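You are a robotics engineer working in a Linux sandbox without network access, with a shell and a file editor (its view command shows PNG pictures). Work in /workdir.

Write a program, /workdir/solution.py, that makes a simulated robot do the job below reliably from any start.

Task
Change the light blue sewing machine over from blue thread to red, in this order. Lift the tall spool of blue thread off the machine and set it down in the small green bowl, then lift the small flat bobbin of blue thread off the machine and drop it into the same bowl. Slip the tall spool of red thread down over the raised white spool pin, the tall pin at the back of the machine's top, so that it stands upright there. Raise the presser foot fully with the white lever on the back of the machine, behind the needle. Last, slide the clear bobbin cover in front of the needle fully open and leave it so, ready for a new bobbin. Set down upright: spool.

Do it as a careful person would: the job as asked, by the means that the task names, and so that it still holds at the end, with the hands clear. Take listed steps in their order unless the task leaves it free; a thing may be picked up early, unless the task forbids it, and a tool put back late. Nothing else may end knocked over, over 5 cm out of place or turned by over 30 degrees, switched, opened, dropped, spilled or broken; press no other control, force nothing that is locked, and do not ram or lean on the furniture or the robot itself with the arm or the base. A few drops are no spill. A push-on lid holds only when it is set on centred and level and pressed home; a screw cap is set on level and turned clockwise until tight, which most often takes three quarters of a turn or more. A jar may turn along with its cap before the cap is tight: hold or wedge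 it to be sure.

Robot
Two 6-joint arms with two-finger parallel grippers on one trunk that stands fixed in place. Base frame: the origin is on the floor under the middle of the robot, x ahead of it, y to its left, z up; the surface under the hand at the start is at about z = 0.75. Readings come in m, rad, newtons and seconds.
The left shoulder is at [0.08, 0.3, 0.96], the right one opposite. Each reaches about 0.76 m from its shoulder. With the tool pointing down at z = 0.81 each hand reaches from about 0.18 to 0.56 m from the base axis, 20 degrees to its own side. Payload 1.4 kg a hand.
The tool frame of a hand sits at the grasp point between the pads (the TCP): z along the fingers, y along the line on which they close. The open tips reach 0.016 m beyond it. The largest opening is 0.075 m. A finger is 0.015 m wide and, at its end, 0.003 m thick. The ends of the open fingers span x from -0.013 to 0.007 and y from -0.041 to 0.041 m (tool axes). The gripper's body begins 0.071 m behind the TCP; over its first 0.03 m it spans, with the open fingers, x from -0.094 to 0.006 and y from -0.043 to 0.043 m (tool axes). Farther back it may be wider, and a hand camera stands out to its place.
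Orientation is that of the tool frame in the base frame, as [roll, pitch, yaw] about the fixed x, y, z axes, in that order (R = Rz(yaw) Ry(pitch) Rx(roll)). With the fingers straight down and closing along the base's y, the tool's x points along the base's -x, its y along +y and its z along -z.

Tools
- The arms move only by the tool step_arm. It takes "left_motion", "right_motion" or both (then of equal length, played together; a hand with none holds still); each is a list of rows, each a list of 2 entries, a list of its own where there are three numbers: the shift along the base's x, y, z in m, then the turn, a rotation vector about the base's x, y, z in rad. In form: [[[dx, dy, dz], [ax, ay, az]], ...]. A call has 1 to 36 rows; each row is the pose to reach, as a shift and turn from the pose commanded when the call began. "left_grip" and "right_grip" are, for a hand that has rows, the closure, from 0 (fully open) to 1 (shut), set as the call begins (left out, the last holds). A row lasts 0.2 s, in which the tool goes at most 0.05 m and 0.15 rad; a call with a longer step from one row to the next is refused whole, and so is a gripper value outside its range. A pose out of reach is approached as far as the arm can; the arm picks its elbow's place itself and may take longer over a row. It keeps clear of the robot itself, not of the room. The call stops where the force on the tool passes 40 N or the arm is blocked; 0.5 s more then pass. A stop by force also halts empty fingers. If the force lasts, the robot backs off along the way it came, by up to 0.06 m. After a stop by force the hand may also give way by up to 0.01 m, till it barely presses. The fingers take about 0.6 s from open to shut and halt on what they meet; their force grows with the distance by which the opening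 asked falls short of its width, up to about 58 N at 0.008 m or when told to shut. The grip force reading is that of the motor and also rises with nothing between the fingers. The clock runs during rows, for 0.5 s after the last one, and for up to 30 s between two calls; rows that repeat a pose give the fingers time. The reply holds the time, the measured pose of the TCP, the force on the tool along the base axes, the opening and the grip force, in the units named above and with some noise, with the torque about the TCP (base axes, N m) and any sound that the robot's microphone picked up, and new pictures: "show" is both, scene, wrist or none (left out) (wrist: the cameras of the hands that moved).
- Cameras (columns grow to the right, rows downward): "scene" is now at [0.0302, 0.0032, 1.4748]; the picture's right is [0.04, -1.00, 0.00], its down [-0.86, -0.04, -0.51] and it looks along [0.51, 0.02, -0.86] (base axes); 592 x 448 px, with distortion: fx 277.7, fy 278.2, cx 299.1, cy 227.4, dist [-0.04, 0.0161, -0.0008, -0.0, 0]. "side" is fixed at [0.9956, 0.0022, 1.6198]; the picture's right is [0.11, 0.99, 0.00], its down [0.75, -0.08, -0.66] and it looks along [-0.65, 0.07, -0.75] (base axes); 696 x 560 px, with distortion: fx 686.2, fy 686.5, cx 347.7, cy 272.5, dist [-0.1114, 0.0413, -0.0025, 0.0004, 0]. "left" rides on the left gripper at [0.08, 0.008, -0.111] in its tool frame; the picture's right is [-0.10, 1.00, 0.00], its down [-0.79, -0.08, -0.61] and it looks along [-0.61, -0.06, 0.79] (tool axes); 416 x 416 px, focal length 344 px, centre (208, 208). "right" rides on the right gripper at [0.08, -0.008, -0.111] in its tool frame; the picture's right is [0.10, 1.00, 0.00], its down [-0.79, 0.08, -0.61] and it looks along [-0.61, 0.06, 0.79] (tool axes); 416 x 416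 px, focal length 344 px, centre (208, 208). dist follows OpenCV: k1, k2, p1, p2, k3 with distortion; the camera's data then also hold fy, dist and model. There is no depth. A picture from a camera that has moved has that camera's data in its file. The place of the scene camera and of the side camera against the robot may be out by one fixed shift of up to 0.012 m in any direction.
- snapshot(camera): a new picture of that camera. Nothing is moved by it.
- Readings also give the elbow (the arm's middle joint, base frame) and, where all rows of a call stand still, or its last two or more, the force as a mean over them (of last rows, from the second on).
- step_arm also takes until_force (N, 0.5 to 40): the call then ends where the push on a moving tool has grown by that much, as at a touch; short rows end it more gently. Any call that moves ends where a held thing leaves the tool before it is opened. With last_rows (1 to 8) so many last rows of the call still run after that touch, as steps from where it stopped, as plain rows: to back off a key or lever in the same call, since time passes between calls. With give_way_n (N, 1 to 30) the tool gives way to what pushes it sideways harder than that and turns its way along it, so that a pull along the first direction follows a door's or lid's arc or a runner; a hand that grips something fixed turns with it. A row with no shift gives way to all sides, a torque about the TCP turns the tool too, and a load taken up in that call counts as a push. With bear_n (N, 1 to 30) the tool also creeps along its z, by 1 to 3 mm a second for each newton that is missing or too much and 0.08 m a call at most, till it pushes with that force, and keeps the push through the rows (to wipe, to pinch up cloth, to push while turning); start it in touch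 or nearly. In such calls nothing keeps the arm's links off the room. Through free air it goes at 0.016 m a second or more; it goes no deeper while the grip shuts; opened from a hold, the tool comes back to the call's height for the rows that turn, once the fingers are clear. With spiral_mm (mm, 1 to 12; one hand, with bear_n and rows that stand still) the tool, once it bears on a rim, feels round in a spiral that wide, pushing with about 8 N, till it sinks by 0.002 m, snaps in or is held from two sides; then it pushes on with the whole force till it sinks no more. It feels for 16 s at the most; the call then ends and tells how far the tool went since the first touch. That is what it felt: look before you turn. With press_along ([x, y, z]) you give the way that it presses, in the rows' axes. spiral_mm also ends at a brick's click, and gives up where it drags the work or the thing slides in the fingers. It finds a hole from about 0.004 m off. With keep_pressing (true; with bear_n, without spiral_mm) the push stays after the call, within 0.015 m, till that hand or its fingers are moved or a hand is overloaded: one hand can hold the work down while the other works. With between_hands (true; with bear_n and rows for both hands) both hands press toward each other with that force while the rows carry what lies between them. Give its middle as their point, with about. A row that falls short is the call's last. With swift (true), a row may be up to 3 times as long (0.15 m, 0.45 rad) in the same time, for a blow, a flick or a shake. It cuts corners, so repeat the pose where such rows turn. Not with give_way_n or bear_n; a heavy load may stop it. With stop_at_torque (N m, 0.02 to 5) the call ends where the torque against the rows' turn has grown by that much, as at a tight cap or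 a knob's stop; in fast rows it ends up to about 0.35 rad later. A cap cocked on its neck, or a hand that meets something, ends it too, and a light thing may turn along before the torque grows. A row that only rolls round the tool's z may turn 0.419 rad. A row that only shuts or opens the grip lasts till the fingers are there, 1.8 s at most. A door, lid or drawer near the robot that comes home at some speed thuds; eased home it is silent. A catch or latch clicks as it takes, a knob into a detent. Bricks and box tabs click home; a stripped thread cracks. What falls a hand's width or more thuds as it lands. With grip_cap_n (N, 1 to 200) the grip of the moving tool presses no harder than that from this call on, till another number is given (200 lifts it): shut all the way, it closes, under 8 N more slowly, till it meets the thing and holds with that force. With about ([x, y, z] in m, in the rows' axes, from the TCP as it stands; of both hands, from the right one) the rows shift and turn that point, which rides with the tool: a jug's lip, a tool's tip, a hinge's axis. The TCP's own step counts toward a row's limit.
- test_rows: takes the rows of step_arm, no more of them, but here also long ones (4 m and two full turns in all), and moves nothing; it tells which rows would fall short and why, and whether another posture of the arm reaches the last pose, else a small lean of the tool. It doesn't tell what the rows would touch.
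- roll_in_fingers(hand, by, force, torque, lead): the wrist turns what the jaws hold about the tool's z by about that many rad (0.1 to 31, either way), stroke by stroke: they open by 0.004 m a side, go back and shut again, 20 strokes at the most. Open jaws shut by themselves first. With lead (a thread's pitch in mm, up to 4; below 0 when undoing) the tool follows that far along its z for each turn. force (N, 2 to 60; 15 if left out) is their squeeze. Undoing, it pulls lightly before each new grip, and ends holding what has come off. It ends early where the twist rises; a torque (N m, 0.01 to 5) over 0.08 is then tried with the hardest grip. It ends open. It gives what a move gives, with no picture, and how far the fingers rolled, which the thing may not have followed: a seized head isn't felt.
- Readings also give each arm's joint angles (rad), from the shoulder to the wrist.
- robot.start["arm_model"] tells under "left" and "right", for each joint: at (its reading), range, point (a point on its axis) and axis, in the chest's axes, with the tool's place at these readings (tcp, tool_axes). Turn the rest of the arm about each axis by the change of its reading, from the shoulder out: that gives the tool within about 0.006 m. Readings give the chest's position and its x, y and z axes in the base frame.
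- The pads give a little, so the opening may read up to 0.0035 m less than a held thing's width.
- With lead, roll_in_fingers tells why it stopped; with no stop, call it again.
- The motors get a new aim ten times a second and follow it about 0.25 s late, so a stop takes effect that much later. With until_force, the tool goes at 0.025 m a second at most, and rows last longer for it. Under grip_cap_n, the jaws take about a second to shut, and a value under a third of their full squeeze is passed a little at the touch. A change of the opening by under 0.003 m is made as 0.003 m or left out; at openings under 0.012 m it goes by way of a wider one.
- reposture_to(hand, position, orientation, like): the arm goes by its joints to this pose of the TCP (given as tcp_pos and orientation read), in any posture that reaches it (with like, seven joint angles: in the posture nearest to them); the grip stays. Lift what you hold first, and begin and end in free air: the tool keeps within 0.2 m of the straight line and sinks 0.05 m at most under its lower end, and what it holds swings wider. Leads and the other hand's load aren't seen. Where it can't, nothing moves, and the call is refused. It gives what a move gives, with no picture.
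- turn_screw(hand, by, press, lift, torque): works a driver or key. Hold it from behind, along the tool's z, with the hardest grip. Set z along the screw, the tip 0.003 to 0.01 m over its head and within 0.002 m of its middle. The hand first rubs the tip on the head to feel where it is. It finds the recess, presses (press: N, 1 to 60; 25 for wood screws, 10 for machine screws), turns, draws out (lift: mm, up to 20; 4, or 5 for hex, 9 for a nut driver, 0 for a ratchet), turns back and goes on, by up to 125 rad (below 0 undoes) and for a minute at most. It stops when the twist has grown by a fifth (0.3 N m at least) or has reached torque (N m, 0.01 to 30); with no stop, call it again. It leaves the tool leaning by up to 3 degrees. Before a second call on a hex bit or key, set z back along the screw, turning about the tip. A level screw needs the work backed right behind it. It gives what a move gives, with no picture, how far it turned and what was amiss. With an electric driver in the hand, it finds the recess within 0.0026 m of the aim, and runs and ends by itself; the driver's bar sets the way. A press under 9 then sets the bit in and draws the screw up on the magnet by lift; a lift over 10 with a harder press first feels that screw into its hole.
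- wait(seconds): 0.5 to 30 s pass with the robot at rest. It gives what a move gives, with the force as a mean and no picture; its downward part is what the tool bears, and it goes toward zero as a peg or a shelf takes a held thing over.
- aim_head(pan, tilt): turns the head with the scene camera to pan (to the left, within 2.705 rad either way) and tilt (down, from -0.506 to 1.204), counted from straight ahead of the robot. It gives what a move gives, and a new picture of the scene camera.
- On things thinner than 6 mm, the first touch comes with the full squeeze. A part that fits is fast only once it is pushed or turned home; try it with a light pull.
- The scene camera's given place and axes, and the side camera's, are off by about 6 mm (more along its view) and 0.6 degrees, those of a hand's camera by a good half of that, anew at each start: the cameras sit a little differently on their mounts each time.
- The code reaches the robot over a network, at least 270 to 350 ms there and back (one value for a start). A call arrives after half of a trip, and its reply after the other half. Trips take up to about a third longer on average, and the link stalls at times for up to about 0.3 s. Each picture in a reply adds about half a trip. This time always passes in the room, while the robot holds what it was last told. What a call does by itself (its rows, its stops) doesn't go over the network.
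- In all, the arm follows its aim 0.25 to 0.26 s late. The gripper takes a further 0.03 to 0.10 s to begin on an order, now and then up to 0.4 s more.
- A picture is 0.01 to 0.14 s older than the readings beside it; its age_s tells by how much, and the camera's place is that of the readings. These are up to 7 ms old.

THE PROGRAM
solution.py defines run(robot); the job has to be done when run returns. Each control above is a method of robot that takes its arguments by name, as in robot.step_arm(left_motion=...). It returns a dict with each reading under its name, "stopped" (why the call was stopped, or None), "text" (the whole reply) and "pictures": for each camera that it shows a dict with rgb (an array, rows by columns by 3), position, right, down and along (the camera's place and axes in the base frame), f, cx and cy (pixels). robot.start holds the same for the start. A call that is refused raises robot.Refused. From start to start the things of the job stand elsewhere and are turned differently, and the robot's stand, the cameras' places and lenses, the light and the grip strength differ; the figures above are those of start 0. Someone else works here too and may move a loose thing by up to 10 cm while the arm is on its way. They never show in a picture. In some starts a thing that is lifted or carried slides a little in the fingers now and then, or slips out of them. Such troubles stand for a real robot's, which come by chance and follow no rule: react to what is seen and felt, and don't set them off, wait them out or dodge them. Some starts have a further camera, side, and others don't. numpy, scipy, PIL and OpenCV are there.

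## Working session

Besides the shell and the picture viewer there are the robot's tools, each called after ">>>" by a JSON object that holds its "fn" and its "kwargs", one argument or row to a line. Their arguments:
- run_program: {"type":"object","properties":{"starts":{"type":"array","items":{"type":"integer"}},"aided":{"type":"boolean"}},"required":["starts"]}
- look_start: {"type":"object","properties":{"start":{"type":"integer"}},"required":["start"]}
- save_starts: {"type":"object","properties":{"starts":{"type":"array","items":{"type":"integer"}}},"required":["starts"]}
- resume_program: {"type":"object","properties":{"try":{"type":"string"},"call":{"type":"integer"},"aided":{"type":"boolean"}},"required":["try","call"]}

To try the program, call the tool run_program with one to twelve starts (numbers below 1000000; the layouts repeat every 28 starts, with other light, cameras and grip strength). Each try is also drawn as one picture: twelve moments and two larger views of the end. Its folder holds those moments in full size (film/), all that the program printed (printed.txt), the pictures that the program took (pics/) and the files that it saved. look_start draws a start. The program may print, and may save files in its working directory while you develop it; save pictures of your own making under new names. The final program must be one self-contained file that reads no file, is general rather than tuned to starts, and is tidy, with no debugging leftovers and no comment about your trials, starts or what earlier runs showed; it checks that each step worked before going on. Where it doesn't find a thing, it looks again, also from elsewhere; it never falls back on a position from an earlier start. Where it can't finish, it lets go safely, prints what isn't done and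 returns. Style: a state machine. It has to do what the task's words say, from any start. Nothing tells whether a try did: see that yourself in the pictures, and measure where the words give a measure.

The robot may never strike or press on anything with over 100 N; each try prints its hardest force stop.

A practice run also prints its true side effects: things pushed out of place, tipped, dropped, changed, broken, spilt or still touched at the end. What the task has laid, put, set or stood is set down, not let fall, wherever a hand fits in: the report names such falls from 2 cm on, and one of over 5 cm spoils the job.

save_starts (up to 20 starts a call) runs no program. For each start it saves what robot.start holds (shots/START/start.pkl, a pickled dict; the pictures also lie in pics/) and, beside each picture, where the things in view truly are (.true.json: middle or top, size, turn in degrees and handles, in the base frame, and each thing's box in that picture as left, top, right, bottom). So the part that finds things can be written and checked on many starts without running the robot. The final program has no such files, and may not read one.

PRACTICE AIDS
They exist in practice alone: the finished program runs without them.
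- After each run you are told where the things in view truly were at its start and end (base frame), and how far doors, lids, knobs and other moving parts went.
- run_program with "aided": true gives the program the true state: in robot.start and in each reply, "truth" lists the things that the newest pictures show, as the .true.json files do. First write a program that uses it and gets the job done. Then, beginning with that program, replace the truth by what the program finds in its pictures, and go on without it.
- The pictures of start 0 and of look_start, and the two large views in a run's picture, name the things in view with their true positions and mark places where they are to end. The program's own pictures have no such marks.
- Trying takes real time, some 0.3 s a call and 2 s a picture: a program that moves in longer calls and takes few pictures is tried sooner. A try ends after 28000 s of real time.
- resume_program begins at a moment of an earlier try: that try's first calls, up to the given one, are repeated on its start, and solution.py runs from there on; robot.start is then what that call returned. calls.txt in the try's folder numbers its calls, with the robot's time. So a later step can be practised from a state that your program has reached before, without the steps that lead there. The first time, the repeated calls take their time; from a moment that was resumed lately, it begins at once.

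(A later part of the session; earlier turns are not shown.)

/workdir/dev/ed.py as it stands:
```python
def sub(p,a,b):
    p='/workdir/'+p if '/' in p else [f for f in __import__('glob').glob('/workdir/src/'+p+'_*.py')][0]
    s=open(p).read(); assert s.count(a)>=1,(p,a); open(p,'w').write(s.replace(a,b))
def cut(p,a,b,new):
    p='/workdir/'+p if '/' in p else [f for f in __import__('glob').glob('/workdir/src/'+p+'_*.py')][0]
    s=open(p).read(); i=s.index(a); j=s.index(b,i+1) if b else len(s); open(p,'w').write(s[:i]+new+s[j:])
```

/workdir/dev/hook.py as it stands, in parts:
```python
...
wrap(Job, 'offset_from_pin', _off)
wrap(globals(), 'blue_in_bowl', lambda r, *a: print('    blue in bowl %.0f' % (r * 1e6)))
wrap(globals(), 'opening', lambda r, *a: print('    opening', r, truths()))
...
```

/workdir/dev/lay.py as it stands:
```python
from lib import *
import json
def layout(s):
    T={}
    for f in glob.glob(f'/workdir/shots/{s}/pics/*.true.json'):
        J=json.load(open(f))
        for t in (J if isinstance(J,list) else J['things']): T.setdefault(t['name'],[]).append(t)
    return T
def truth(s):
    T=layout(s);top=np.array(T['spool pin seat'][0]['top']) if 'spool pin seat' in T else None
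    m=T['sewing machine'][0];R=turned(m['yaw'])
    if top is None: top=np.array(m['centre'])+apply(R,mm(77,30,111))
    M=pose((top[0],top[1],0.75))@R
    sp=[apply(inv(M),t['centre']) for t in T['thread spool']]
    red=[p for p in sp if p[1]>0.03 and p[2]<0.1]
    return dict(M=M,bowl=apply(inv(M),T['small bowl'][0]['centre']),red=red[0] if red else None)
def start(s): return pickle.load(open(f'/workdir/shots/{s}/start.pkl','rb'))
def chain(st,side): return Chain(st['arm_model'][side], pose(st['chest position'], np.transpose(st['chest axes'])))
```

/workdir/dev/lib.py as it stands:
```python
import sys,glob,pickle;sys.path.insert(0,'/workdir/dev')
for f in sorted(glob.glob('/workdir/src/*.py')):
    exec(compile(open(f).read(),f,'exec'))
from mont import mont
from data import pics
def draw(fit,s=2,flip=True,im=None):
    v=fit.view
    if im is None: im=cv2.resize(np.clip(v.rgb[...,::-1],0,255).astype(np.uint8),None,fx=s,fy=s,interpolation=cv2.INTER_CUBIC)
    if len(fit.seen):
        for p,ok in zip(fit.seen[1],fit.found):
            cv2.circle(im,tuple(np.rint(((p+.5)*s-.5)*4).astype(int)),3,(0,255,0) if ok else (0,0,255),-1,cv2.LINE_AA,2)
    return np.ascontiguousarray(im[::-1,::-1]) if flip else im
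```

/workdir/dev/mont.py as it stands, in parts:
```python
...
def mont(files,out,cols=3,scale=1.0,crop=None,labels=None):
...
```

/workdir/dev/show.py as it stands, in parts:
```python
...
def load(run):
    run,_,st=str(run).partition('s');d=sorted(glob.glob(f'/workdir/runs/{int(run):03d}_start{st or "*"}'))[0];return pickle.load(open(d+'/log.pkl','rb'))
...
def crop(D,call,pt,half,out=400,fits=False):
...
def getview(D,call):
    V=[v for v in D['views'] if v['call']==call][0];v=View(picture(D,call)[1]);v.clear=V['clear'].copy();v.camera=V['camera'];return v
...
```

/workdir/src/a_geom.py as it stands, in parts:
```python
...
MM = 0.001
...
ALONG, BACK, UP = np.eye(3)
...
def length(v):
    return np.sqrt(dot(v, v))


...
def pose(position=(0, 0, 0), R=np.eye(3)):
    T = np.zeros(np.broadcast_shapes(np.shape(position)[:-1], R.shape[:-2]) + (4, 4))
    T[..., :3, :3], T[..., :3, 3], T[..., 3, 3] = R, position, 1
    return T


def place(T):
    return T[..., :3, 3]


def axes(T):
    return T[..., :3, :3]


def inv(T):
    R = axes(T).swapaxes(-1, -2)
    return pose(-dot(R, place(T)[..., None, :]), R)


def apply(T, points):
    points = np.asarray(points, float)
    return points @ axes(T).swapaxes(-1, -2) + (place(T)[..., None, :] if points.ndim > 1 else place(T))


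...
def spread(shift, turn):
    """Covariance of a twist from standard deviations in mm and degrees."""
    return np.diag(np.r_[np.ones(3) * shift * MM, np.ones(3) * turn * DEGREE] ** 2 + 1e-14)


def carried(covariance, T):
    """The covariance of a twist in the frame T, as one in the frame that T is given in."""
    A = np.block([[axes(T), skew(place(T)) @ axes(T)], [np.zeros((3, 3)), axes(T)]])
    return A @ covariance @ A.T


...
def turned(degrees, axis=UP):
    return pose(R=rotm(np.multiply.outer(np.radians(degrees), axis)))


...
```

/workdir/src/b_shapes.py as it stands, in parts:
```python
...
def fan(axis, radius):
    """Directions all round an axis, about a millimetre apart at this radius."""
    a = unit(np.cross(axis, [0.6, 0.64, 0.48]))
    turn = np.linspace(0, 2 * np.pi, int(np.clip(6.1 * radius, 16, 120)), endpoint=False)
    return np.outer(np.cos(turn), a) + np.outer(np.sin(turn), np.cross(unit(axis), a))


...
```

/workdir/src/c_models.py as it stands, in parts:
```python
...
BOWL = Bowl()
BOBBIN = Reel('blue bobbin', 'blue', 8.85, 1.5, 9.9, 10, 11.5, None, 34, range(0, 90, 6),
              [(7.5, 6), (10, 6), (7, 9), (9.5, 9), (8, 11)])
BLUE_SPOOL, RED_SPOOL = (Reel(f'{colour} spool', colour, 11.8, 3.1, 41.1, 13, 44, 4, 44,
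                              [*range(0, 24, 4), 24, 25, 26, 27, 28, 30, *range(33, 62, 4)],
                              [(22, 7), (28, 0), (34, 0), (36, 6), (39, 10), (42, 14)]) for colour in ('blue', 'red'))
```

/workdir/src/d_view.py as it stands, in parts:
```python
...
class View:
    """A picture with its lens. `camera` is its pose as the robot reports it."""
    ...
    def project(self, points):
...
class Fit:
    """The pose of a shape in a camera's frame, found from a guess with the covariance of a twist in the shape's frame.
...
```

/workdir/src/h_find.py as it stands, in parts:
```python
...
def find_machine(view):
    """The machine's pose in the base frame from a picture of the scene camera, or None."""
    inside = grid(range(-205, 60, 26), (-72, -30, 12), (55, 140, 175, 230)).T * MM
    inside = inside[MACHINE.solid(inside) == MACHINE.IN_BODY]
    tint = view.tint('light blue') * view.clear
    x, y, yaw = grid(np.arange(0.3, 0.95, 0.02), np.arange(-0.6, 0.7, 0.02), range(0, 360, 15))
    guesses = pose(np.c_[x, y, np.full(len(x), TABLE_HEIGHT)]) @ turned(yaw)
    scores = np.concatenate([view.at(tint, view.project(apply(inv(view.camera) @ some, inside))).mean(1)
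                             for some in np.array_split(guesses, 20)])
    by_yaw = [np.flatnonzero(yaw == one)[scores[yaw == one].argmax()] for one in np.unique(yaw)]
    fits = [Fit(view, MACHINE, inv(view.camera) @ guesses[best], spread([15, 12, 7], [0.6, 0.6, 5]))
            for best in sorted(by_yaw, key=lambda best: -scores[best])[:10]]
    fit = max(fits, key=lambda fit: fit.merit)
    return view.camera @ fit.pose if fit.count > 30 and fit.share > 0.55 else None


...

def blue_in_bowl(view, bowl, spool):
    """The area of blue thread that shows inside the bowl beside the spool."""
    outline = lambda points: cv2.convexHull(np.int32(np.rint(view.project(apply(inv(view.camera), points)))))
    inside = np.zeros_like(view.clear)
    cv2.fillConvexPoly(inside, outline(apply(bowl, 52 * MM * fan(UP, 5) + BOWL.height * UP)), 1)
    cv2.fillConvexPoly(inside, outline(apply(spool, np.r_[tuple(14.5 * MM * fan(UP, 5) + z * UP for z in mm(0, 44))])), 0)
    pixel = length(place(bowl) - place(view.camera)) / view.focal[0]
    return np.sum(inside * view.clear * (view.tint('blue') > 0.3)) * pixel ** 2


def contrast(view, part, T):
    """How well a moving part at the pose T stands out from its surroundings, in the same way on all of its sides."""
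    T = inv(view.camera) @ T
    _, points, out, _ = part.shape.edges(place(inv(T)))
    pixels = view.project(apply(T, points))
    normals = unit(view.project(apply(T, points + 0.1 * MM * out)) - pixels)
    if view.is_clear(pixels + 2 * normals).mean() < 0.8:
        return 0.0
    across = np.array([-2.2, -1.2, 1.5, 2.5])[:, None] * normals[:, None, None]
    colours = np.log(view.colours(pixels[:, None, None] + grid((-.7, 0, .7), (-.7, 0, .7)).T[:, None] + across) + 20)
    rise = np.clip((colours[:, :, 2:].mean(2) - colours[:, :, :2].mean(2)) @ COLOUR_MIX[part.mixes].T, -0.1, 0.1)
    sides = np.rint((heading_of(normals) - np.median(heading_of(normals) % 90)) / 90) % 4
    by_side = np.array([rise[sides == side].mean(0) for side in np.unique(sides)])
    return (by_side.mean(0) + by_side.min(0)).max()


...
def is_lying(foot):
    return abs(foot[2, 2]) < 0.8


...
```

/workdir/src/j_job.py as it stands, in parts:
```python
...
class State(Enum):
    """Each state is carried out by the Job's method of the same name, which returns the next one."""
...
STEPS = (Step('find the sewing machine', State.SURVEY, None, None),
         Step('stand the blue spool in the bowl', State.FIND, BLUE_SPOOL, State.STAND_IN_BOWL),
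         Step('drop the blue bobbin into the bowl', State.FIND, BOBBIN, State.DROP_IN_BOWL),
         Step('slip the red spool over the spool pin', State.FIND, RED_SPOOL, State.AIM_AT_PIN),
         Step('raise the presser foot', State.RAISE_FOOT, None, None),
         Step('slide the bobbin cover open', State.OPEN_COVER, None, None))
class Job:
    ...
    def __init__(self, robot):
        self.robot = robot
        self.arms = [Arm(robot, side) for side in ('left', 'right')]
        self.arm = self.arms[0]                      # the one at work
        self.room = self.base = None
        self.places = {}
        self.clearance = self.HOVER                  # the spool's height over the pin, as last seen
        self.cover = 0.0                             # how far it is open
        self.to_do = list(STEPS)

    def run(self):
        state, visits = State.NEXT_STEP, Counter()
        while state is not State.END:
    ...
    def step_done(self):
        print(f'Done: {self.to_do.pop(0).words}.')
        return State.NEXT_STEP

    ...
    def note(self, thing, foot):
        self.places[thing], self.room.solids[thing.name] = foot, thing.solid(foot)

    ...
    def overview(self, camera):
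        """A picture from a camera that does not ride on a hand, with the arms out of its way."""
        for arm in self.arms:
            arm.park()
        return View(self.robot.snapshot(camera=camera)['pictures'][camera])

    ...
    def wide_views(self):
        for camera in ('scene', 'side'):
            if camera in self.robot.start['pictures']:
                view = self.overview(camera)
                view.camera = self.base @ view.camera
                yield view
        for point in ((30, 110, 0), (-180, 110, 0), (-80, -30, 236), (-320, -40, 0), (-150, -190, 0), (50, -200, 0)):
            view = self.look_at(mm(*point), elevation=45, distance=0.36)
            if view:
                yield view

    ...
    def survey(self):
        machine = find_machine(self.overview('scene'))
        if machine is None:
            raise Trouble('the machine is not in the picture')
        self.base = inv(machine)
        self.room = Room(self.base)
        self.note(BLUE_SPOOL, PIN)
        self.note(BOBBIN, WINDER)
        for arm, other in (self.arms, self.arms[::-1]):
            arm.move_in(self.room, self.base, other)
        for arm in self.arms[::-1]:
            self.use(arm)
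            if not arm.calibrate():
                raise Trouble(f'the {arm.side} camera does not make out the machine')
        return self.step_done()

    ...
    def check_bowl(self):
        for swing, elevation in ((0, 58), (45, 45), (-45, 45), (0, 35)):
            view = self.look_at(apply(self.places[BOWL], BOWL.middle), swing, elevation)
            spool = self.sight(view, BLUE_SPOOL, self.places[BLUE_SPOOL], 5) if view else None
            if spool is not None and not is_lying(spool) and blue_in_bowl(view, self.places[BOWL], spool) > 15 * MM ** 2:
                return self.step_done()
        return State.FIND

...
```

```bash
cd /workdir/dev; cat > /tmp/t.py <<'E'
from ed import *
sub('h',"-scores[best])[:10]]","-scores[best])[:8]]")
cut('h',"def blue_in_bowl(","def contrast(",'''def area_beside(view, bowl, spool):
    """The area that something other than the spool covers on the bowl's green floor."""
    def mask(foot, radius, *heights):
        points = apply(inv(view.camera) @ foot, np.concatenate([radius * fan(UP, 5) + z * UP for z in heights]) * MM)
        return cv2.fillConvexPoly(np.zeros_like(view.clear), cv2.convexHull(np.int32(np.rint(view.project(points)))), 1)
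    mouth = mask(bowl, 54, 46) & view.clear
    green = np.log(cv2.GaussianBlur(view.rgb, (0, 0), 1) + 10) @ [-0.5, 1, -0.5]
    covered = mouth & mask(bowl, 36, 7, 18) & ~mask(spool, 14.5, 0, 44) & (green < np.median(green[mouth > 0]) - 0.06)
    pixel = length(place(bowl) - place(view.camera)) / view.focal[0]
    return cv2.morphologyEx(covered, cv2.MORPH_OPEN, np.ones((3, 3))).sum() * pixel ** 2


''')
sub('j',"""            if spool is not None and not is_lying(spool) and blue_in_bowl(view, self.places[BOWL], spool) > 15 * MM ** 2:
                return self.step_done()
""","""            if spool is not None and area_beside(view, self.places[BOWL], spool) > 100 * MM ** 2:
                self.note(BLUE_SPOOL, spool)
                self.step_done()
                self.to_do[:0] = [step for step in STEPS if step.reel is BLUE_SPOOL and is_lying(spool)]
                return State.NEXT_STEP
""")
sub('j',"""        machine = find_machine(self.overview('scene'))
""","""        camera, pan = next(self.outlooks)
        if pan:
            self.robot.aim_head(pan=pan, tilt=0.9)
        machine = find_machine(self.overview(camera))
""")
sub('j',"""        self.to_do = list(STEPS)
""","""        self.to_do = list(STEPS)
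        self.cameras = [camera for camera in ('scene', 'side') if camera in robot.start['pictures']]
        self.outlooks = itertools.cycle([(camera, None) for camera in self.cameras] + [('scene', 0.35), ('scene', -0.35)])
""")
sub('j',"""        for camera in ('scene', 'side'):
            if camera in self.robot.start['pictures']:
                view = self.overview(camera)
                view.camera = self.base @ view.camera
                yield view
""","""        for camera in self.cameras:
            view = self.overview(camera)
            view.camera = self.base @ view.camera
            yield view
""")
sub('dev/hook.py',"'blue_in_bowl'","'area_beside'")
E
python < /tmp/t.py; cd ../runs; for s in 48 28 75 79 62 73 58 67; do echo "--- $s $(grep -c '=> offset' 028_start$s/out.txt) $(grep '^==' 028_start$s/out.txt | awk '{print $2}' | grep -v 'FIND\|CARRY\|RECOVER' | tr '\n' ' ')"; grep '=> offset' 028_start$s/out.txt | tail -3 | cut -c8-200; done
```

```text
--- 48 9 SURVEY GRASP STAND_ON_TOP GRASP STAND_IN_BOWL GRASP DROP_IN_BOWL CHECK_BOWL GRASP STAND_ON_TOP GRASP AIM_AT_PIN SLIP_ON_PIN RAISE_FOOT OPEN_COVER CLEAR_HANDS 
offset [-2.1  1.1 15.2] miss [-0.5  0.3] kin [ 0.1 -0.2 14.1] lean 0.1 fits ['42 0.98', '26 0.87', '24 0.45'] [[0.9, -0.4, -1.5], [0.0, -0.0, -0.1]] [('spool pin', 0.032)]
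offset [-0.4  0.1  3.7] miss [-0.  0.] kin [ 1.7 -0.9  2.4] lean 0.7 fits ['27 0.96', '48 0.89', '38 0.75'] [[1.2, -0.5, -1.6], [0.0, -0.0, -0.1]] [('spool pin', 0.032)]
offset [ 0.8 -0.6 -6.5] miss [ 0.3 -0.3] kin [ 2.2 -1.3 -6.6] lean 1.6 fits ['30 0.57', '30 0.57', '29 0.54'] [[-0.5, 0.6, 0.2], [-0.2, 0.2, 0.2]] [('spool pin', 0.032)]
--- 28 10 SURVEY GRASP STAND_IN_BOWL GRASP DROP_IN_BOWL CHECK_BOWL GRASP AIM_AT_PIN SLIP_ON_PIN RAISE_FOOT OPEN_COVER CLEAR_HANDS 
offset [-2.5  0.9 17.6] miss [ 0.1 -0.1] kin [-1.9  1.3 16.4] lean 0.7 fits ['26 0.60', '5 0.12', '39 0.74'] [[0.3, 0.6, -0.6], [0.1, -0.1, -0.3]] [('spool pin', 0.032)]
offset [0.  0.5 1.9] miss [0.3 0.4] kin [0.2 0.5 1.1] lean 2.7 fits ['34 0.49', '6 0.08', '50 0.94'] [[0.0, 0.0, 0.6], [-0.0, -0.0, -0.3]] [('spool pin', 0.032)]
offset [ 1.3  0.1 -1.1] miss [1.2 0.2] kin [ 1.7  0.1 -2.7] lean 2.4 fits ['34 0.43', '6 0.08', '49 0.88'] [[0.0, 0.1, -0.7], [-0.0, 0.0, -0.2]] [('spool pin', 0.032)]
--- 75 15 SURVEY GRASP STAND_ON_TOP GRASP STAND_IN_BOWL GRASP DROP_IN_BOWL CHECK_BOWL GRASP STAND_ON_TOP GRASP AIM_AT_PIN SLIP_ON_PIN RAISE_FOOT OPEN_COVER CLEAR_HANDS 
offset [-1.   1.1 12.6] miss [0.5 0.4] kin [ 1.  -1.6 13.6] lean 0.0 fits ['36 0.97', '28 0.67', '31 0.72'] [[-0.4, -1.0, -0.1], [-0.2, 0.1, 1.7]] [('spool pin', 0.0319)]
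offset [-0.5  0.8  7.6] miss [0.3 0.5] kin [ 1.6 -1.9  8.1] lean 0.5 fits ['35 0.85', '38 0.88', '35 0.85'] [[-0.2, -1.1, -0.8], [-0.3, 0.2, 1.7]] [('spool pin', 0.0319)]
offset [ 0.   0.7 -2.4] miss [-0.2  0.8] kin [ 2.5 -1.9 -2.7] lean 1.4 fits ['36 0.80', '47 0.67', '29 0.71'] [[0.6, -1.2, -2.3], [-0.2, 0.1, 1.6]] [('spool pin', 0.0319)]
--- 79 8 SURVEY GRASP STAND_ON_TOP GRASP STAND_IN_BOWL GRASP DROP_IN_BOWL CHECK_BOWL GRASP STAND_ON_TOP GRASP AIM_AT_PIN SLIP_ON_PIN RAISE_FOOT OPEN_COVER CLEAR_HANDS 
offset [-1.6  1.2 15.5] miss [0.1 0.3] kin [-0.4 -0.4 15.1] lean 0.3 fits ['45 0.94', '34 0.71', '37 0.93'] [[0.1, -0.9, -0.7], [0.0, -0.0, -0.6]] [('spool pin', 0.032)]
offset [-0.3  0.4  5. ] miss [0.1 0.1] kin [ 0.6 -1.3  4.6] lean 0.1 fits ['44 0.94', '64 0.93', '38 0.93'] [[0.1, -1.1, -0.6], [-0.1, 0.1, -0.8]] [('spool pin', 0.032)]
offset [ 0.3 -0.1 -7.7] miss [-0.3  0.2] kin [ 1.4 -1.6 -7.6] lean 1.4 fits ['46 0.90', '54 0.71', '30 0.73'] [[-0.5, -0.5, 0.1], [-0.1, 0.1, -0.9]] [('spool pin', 0.032)]
--- 62 5 SURVEY GRASP STAND_IN_BOWL GRASP DROP_IN_BOWL CHECK_BOWL GRASP STAND_ON_TOP GRASP AIM_AT_PIN SLIP_ON_PIN RAISE_FOOT OPEN_COVER CLEAR_HANDS 
offset [-2.2 -1.7 15. ] miss [-0.4 -0.5] kin [-0.2 -1.6 15. ] lean 0.2 fits ['38 0.93', '21 0.78', '24 0.71'] [[0.8, 0.6, -0.7], [-0.2, -0.0, 0.1]] [('spool pin', 0.032)]
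offset [-0.5 -1.   6.5] miss [ 0.2 -0.6] kin [ 0.8 -0.7  4.4] lean 1.2 fits ['22 0.58', '42 0.88', '25 0.71'] [[1.2, 0.3, -1.1], [-0.2, -0.0, -0.4]] [('spool pin', 0.032)]
offset [ 0.9 -1.  -4.1] miss [ 0.5 -1.2] kin [ 1.9 -0.4 -6.4] lean 2.1 fits ['25 0.69', '53 0.75', '18 0.53'] [[0.6, 0.3, -0.0], [-0.1, -0.0, 0.0]] [('spool pin', 0.032)]
--- 73 14 SURVEY GRASP STAND_IN_BOWL GRASP DROP_IN_BOWL CHECK_BOWL GRASP STAND_ON_TOP GRASP AIM_AT_PIN SLIP_ON_PIN RAISE_FOOT OPEN_COVER CLEAR_HANDS 
offset [-1.1  0.6 14.6] miss [ 0.8 -0.3] kin [ 1.   1.  14.2] lean 0.2 fits ['33 1.00', '16 0.70', '49 0.91'] [[0.9, 1.3, -0.2], [-0.1, 0.1, -0.2]] [('spool pin', 0.032)]
offset [-0.3  0.3  4.9] miss [0.2 0. ] kin [1.8 0.7 3.7] lean 1.1 fits ['34 1.00', '36 0.88', '49 0.91'] [[1.1, 1.1, -1.2], [-0.0, 0.0, -0.1]] [('spool pin', 0.032)]
offset [ 1.  -0.3 -7.2] miss [0.3 0. ] kin [ 2.2 -0.3 -7.6] lean 2.3 fits ['33 1.00', '51 0.77', '39 0.68'] [[0.6, 0.4, -0.4], [-0.1, 0.0, -0.2]] [('spool pin', 0.032)]
--- 58 8 SURVEY GRASP STAND_IN_BOWL GRASP DROP_IN_BOWL CHECK_BOWL GRASP STAND_ON_TOP GRASP AIM_AT_PIN SLIP_ON_PIN RAISE_FOOT OPEN_COVER CLEAR_HANDS 
offset [-3.2 -0.1 18.6] miss [-0.5  0.4] kin [-2.5  0.2 18.8] lean 0.2 fits ['32 1.00', '14 0.54', '31 0.56'] [[0.6, -0.7, 1.0], [0.1, 0.8, -0.1]] [('spool pin', 0.032)]
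offset [-0.8  0.6  3.5] miss [-0.4  0.6] kin [-0.4  0.6  3.6] lean 1.4 fits ['32 1.00', '26 0.46', '37 0.66'] [[0.3, -1.4, 1.3], [0.1, 0.8, -0.2]] [('spool pin', 0.032)]
offset [-0.2  0.7 -3.2] miss [-0.5  0.6] kin [ 0.4  0.8 -3.6] lean 2.0 fits ['32 1.00', '37 0.54', '30 0.55'] [[0.6, -0.8, 0.2], [0.2, 0.7, -0.3]] [('spool pin', 0.032)]
--- 67 13 SURVEY GRASP STAND_IN_BOWL GRASP DROP_IN_BOWL CHECK_BOWL GRASP STAND_ON_TOP GRASP AIM_AT_PIN SLIP_ON_PIN RAISE_FOOT OPEN_COVER CLEAR_HANDS 
offset [-1.8 -0.1 15.6] miss [0.4 0.2] kin [-1.7  0.6 16.2] lean 0.0 fits ['42 0.95', '18 0.56', '38 0.72'] [[-0.2, 0.1, 0.6], [0.1, 0.1, -0.2]] [('spool pin', 0.032)]
offset [-0.1  0.4  5.6] miss [0.6 0.5] kin [-0.1  1.2  5.5] lean 0.7 fits ['44 0.98', '27 0.52', '39 0.74'] [[-0.2, 0.4, -0.3], [0.0, 0.1, -0.3]] [('spool pin', 0.032)]
offset [-0.6  0.3 -7.1] miss [-1.4  0.2] kin [-0.6  0.9 -7.1] lean 2.5 fits ['33 1.00', '39 0.51', '32 0.60'] [[-0.2, 0.0, -0.4], [-0.0, -0.0, -0.1]] [('spool pin', 0.032)]
```

```bash
cd /workdir/runs; grep -H "not where\|slipped\|missed the" 02[0-8]_start*/out.txt | sed 's/_start/s/;s/.out.txt//' | sort | uniq -c | cut -c1-100; python - <<'E'
import glob,re
import numpy as np
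for f in sorted(glob.glob('/workdir/runs/02[478]_start*/out.txt')):
    st='';o=[]
    for l in open(f):
        if l.startswith('=='): st=l.split()[1]
        m=re.match(r'\s+hold (\w+) (\d+) (\S+) \[(.*)\]',l)
        if m:
            v=np.array(m[4].split(),float)
            if m[1]!='True': o.append(st[:7]+':BAD')
            elif np.linalg.norm(v[:3])>(3.5 if st=='CARRY' else 2) or abs(v[4])>6: o.append('%s:%.0f,%.0f,%.0f°'%(st[:7],v[0],v[2],v[4]))
    if o: print(f.split('/')[-2].replace('_start','s'),' '.join(o))
E
```

```text
      3 022s1:GRASP: the blue bobbin is not where it was
      3 022s21:GRASP: the red spool is not where it was
      3 022s38:GRASP: the blue bobbin is not where it was
      1 023s1:GRASP: the red spool is not where it was
      3 023s7:GRASP: the red spool is not where it was
      8 027s28:DROP_IN_BOWL: the bowl is not where it was
      1 027s34:SLIP_ON_PIN: the spool missed the pin
      1 027s39:GRASP: the red spool is not where it was
      1 027s43:SLIP_ON_PIN: the spool missed the pin
      8 027s48:DROP_IN_BOWL: the bowl is not where it was
024s12 CARRY:-3,-1,1° SLIP_ON:2,-3,-2°
024s14 STAND_I:BAD CARRY:BAD
024s17 STAND_I:BAD
024s19 CARRY:3,-0,-9° DROP_IN:0,-2,-1°
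024s20 CARRY:4,1,-9° CARRY:BAD
024s3 STAND_I:3,-0,-2°
024s7 CARRY:-4,-4,2° STAND_I:7,-2,1°
024s9 STAND_O:-3,-1,2° CARRY:0,-0,-1° SLIP_ON:4,2,-4° SLIP_ON:-2,-1,2°
027s33 STAND_I:3,-1,-4°
027s34 SLIP_ON:0,-2,-1°
027s36 CARRY:4,-0,0°
027s39 CARRY:-1,-0,1° CARRY:5,-1,-1°
027s41 CARRY:-4,-0,2° STAND_I:12,-2,-5°
027s47 CARRY:4,-1,-1° CARRY:BAD STAND_O:0,2,1°
027s48 DROP_IN:-3,-1,1°
027s55 CARRY:5,-1,-1° CARRY:BAD
028s48 CARRY:3,-2,-1° STAND_I:-2,-1,4°
028s55 CARRY:2,-2,-2° CARRY:BAD DROP_IN:2,-2,-1°
028s62 STAND_O:7,-2,-3°
028s69 STAND_I:11,-1,-0°
028s73 STAND_I:1,-3,-3° STAND_O:-2,-0,2°
028s75 CARRY:5,-0,-1° STAND_O:-2,-1,-1° CARRY:-2,-1,6° STAND_I:0,1,-7° STAND_O:10,-3,6° AIM_AT_:8,1,2° AIM_AT_:-2,-1,-1° AIM_AT_:3,1,1°
028s79 CARRY:BAD
```

```bash
cd /workdir/dev; cat > /tmp/t.py <<'E'
from show import *
import re
ims=[];lab=[]
for run in ['28s69','27s41','28s75','28s62','24s7']:
    r,s=run.split('s');txt=open(f'/workdir/runs/0{r}_start{s}/out.txt').read().split('\n');D=load(run);prev=None
    for l in txt:
        m=re.match(r'\s+#(\d+) . look',l)
        if m: call=int(m[1])
        m=re.match(r'\s+hold (\w+) (\d+) (\S+) \[(.*)\]',l)
        if m:
            v=np.array(m[4].split(),float)
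            if abs(v[0])>6.5:
                for c in (prev,call):
                    V=[v for v in D['views'] if v['call']==c][0]
                    F=[f for f in D['fits'] if f['call'] in(c,c+1) and 'side' in f['names']][:3]
                    if V['held'] is None: continue
                    best=max(F,key=lambda f:f['count']*f['share']);D2=dict(D,fits=[dict(best,call=c)])
                    ims.append(crop(D2,c,apply(V['tool']@V['held'],18*MM*UP),36,300,True));lab.append('%s %d '%(run,c)+' '.join('%d/%.0f'%(f['count'],f['share']*100) for f in F))
            prev=call
mont(ims,'/tmp/m.png',6,1,labels=lab)
E
python < /tmp/t.py
```

```text
(no output)
```

View /tmp/m.png

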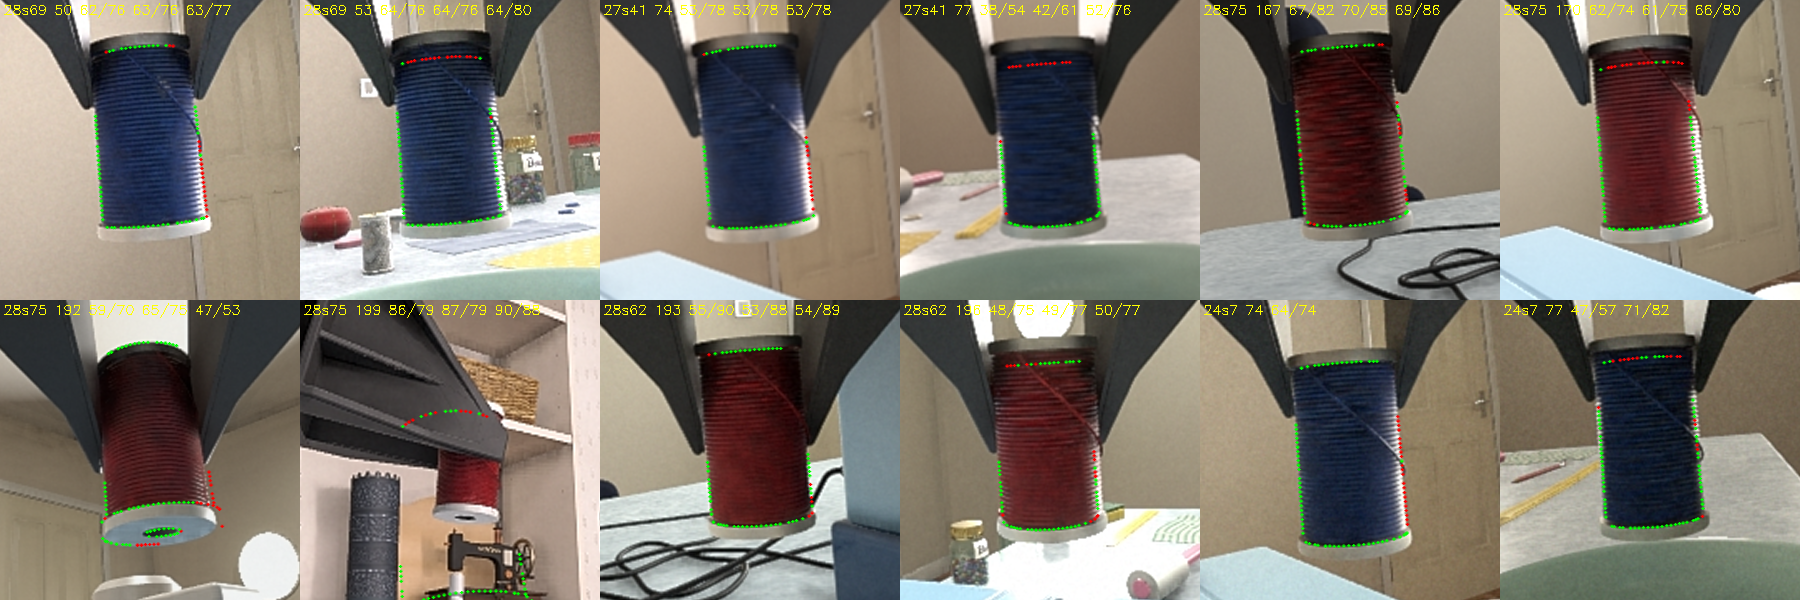

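```bash
cd /workdir/dev; cat > /tmp/h.py <<'E'
from show import *
from lay import truth
import re
out=[]
for d in sorted(glob.glob('/workdir/runs/02[78]_start*')):
    txt=open(d+'/out.txt').read().split('\n');D=pickle.load(open(d+'/log.pkl','rb'));s=int(d.split('start')[1]);M=truth(s%28)['M'];st='';done=0;first=None
    for l in txt:
        if l.startswith('=='):
            st=l.split()[1]
            if st=='GRASP': first=None
        if l.startswith('Done'): done+=1
        m=re.match(r'\s+#(\d+) (.) look',l)
        if m: looks=(looks[-1:] if 'looks' in dir() else [])+[int(m[1])]
        if re.match(r'\s+hold ',l):
            c=looks[0] if st in('AIM_AT_PIN','SLIP_ON_PIN') else looks[1]
            V=[v for v in D['views'] if v['call']==c][0]
            if V['held'] is None: continue
            if first is None: first=V['held']
            name='wound bobbin' if done==2 else 'thread spool'
            T=[apply(inv(M),t['centre']) for t in D['log'][c]['o'].get('truth',[]) if t['name']==name]
            reel=[0,BLUE_SPOOL,BOBBIN,RED_SPOOL][done];mid=apply(V['tool']@V['held'],reel.middle)
            T=[t for t in T if length(t-mid)<.02]
            if T and sum(o[0]==d and o[1]==st for o in out)<5:
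                w=getview(D,c);w.rgb=w.rgb.astype(np.uint8);out.append((d,st,done,V,first,w.__dict__,T[0]))
pickle.dump(out,open('/tmp/holds.pkl','wb'));print(len(out))
E
python < /tmp/h.py; cat > /tmp/t.py <<'E'
from show import *
np.set_printoptions(precision=1,suppress=True,linewidth=170)
def feel(view,reel,held,cam,priors,pen=0):
    axis = held[:3, 2]
    guess = pose(place(held) * [1, 0, 1]) @ turned(np.degrees(np.arctan2(axis[0], axis[2])), BACK)
    doubts = [carried(spread([a, 0.25, b], [0.35, turn, 0.1]), pose(place(inv(guess))[2] * UP)) for a,b, turn in priors]
    fits=[Fit(view, reel.shape, inv(cam) @ guess, doubt) for doubt in doubts]
    fit = fits[np.argmax([f.merit*(1-pen*i) for i,f in enumerate(fits)])]
    good = fit.count >= 10 and fit.share > 0.6
    return (cam @ fit.pose if good else held),good
R={}
for d,st,done,V,first,wd,T in pickle.load(open('/tmp/holds.pkl','rb')):
    v=View.__new__(View);v.__dict__.update(wd);v.rgb=v.rgb.astype(np.float32);reel=[0,BLUE_SPOOL,BOBBIN,RED_SPOOL][done]
    r=[]
    for H,g in ((first,1),feel(v,reel,V['held'],V['mount'],[(2,2,4),(4,4,9),(7,7,18)]),feel(v,reel,first,V['mount'],[(1.5,2,4),(1.5,6,12)]),feel(v,reel,first,V['mount'],[(.7,2,3),(.7,6,10)],.05)):
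        F=V['tool']@H;e=axes(F).T@(apply(F,reel.middle)-T)*1e3;r+=[e[0],e[2],np.degrees(np.arccos(min(F[2,2],1))),g]
    R.setdefault(('bobbin' if done==2 else 'spool',V['good']),[]).append(r)
for k,r in R.items():
    r=np.array(r,float).reshape(-1,4,4);print(k,len(r))
    for i in range(4): print('  x mean %.1f sd %.1f max %.1f | z mean %.1f sd %.1f max %.1f | good %.2f'%(r[:,i,0].mean(),r[:,i,0].std(),abs(r[:,i,0]).max(),r[:,i,1].mean(),r[:,i,1].std(),abs(r[:,i,1]).max(),r[:,i,3].mean()))
E
timeout 550 python < /tmp/t.py
```

```text
265
```

```bash
cd /workdir/dev; ls -la /tmp/holds.pkl; free -m | head -2; time (timeout 550 python < /tmp/t.py; echo rc $?)
```

```text
-rw-r--r-- 1 agent agent 229621053 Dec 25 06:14 /tmp/holds.pkl
               total        used        free      shared  buff/cache   available
Mem:            3984         367        3507          13         336        3617
rc 124
real	9m10.200s
user	1m8.856s
sys	2m11.887s
```

```bash
cd /workdir/dev; sed -i 's/v.rgb=v.rgb.astype(np.float32);reel/v._slopes={};v.rgb=v.rgb.astype(np.float32);reel/' /tmp/t.py; time (timeout 550 python < /tmp/t.py; echo rc $?)
```

```text
('spool', False) 144
  x mean 0.0 sd 1.8 max 4.1 | z mean 0.4 sd 1.2 max 4.0 | good 1.00
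  x mean 0.4 sd 1.8 max 10.4 | z mean -0.1 sd 0.9 max 2.9 | good 1.00
  x mean 0.1 sd 1.3 max 3.3 | z mean -0.1 sd 0.9 max 2.6 | good 1.00
  x mean 0.1 sd 1.5 max 3.7 | z mean -0.1 sd 0.8 max 2.5 | good 0.99
('bobbin', False) 21
  x mean -0.2 sd 0.7 max 1.2 | z mean 0.3 sd 1.3 max 3.8 | good 1.00
  x mean -0.8 sd 1.1 max 3.4 | z mean 0.5 sd 1.0 max 3.8 | good 0.90
  x mean -0.4 sd 0.7 max 1.3 | z mean 0.6 sd 1.0 max 3.8 | good 0.90
  x mean -0.2 sd 0.7 max 1.2 | z mean 0.7 sd 1.0 max 3.8 | good 0.90
('bobbin', True) 41
  x mean -0.4 sd 0.8 max 1.8 | z mean -0.2 sd 0.9 max 2.6 | good 1.00
  x mean -1.7 sd 1.6 max 5.5 | z mean -0.3 sd 0.7 max 1.6 | good 0.95
  x mean -0.6 sd 0.8 max 2.4 | z mean 0.1 sd 0.7 max 1.7 | good 0.95
  x mean -0.4 sd 0.8 max 1.7 | z mean 0.1 sd 0.7 max 1.8 | good 0.95
('spool', True) 59
  x mean -0.4 sd 1.7 max 5.0 | z mean -0.1 sd 1.2 max 3.1 | good 1.00
  x mean -0.5 sd 2.0 max 8.6 | z mean -0.3 sd 0.9 max 3.6 | good 1.00
  x mean -0.5 sd 1.5 max 5.2 | z mean -0.4 sd 0.8 max 3.0 | good 1.00
  x mean -0.6 sd 1.4 max 4.5 | z mean -0.4 sd 0.8 max 2.4 | good 0.98
rc 0
real	2m23.353s
user	2m15.039s
sys	0m8.260s
```

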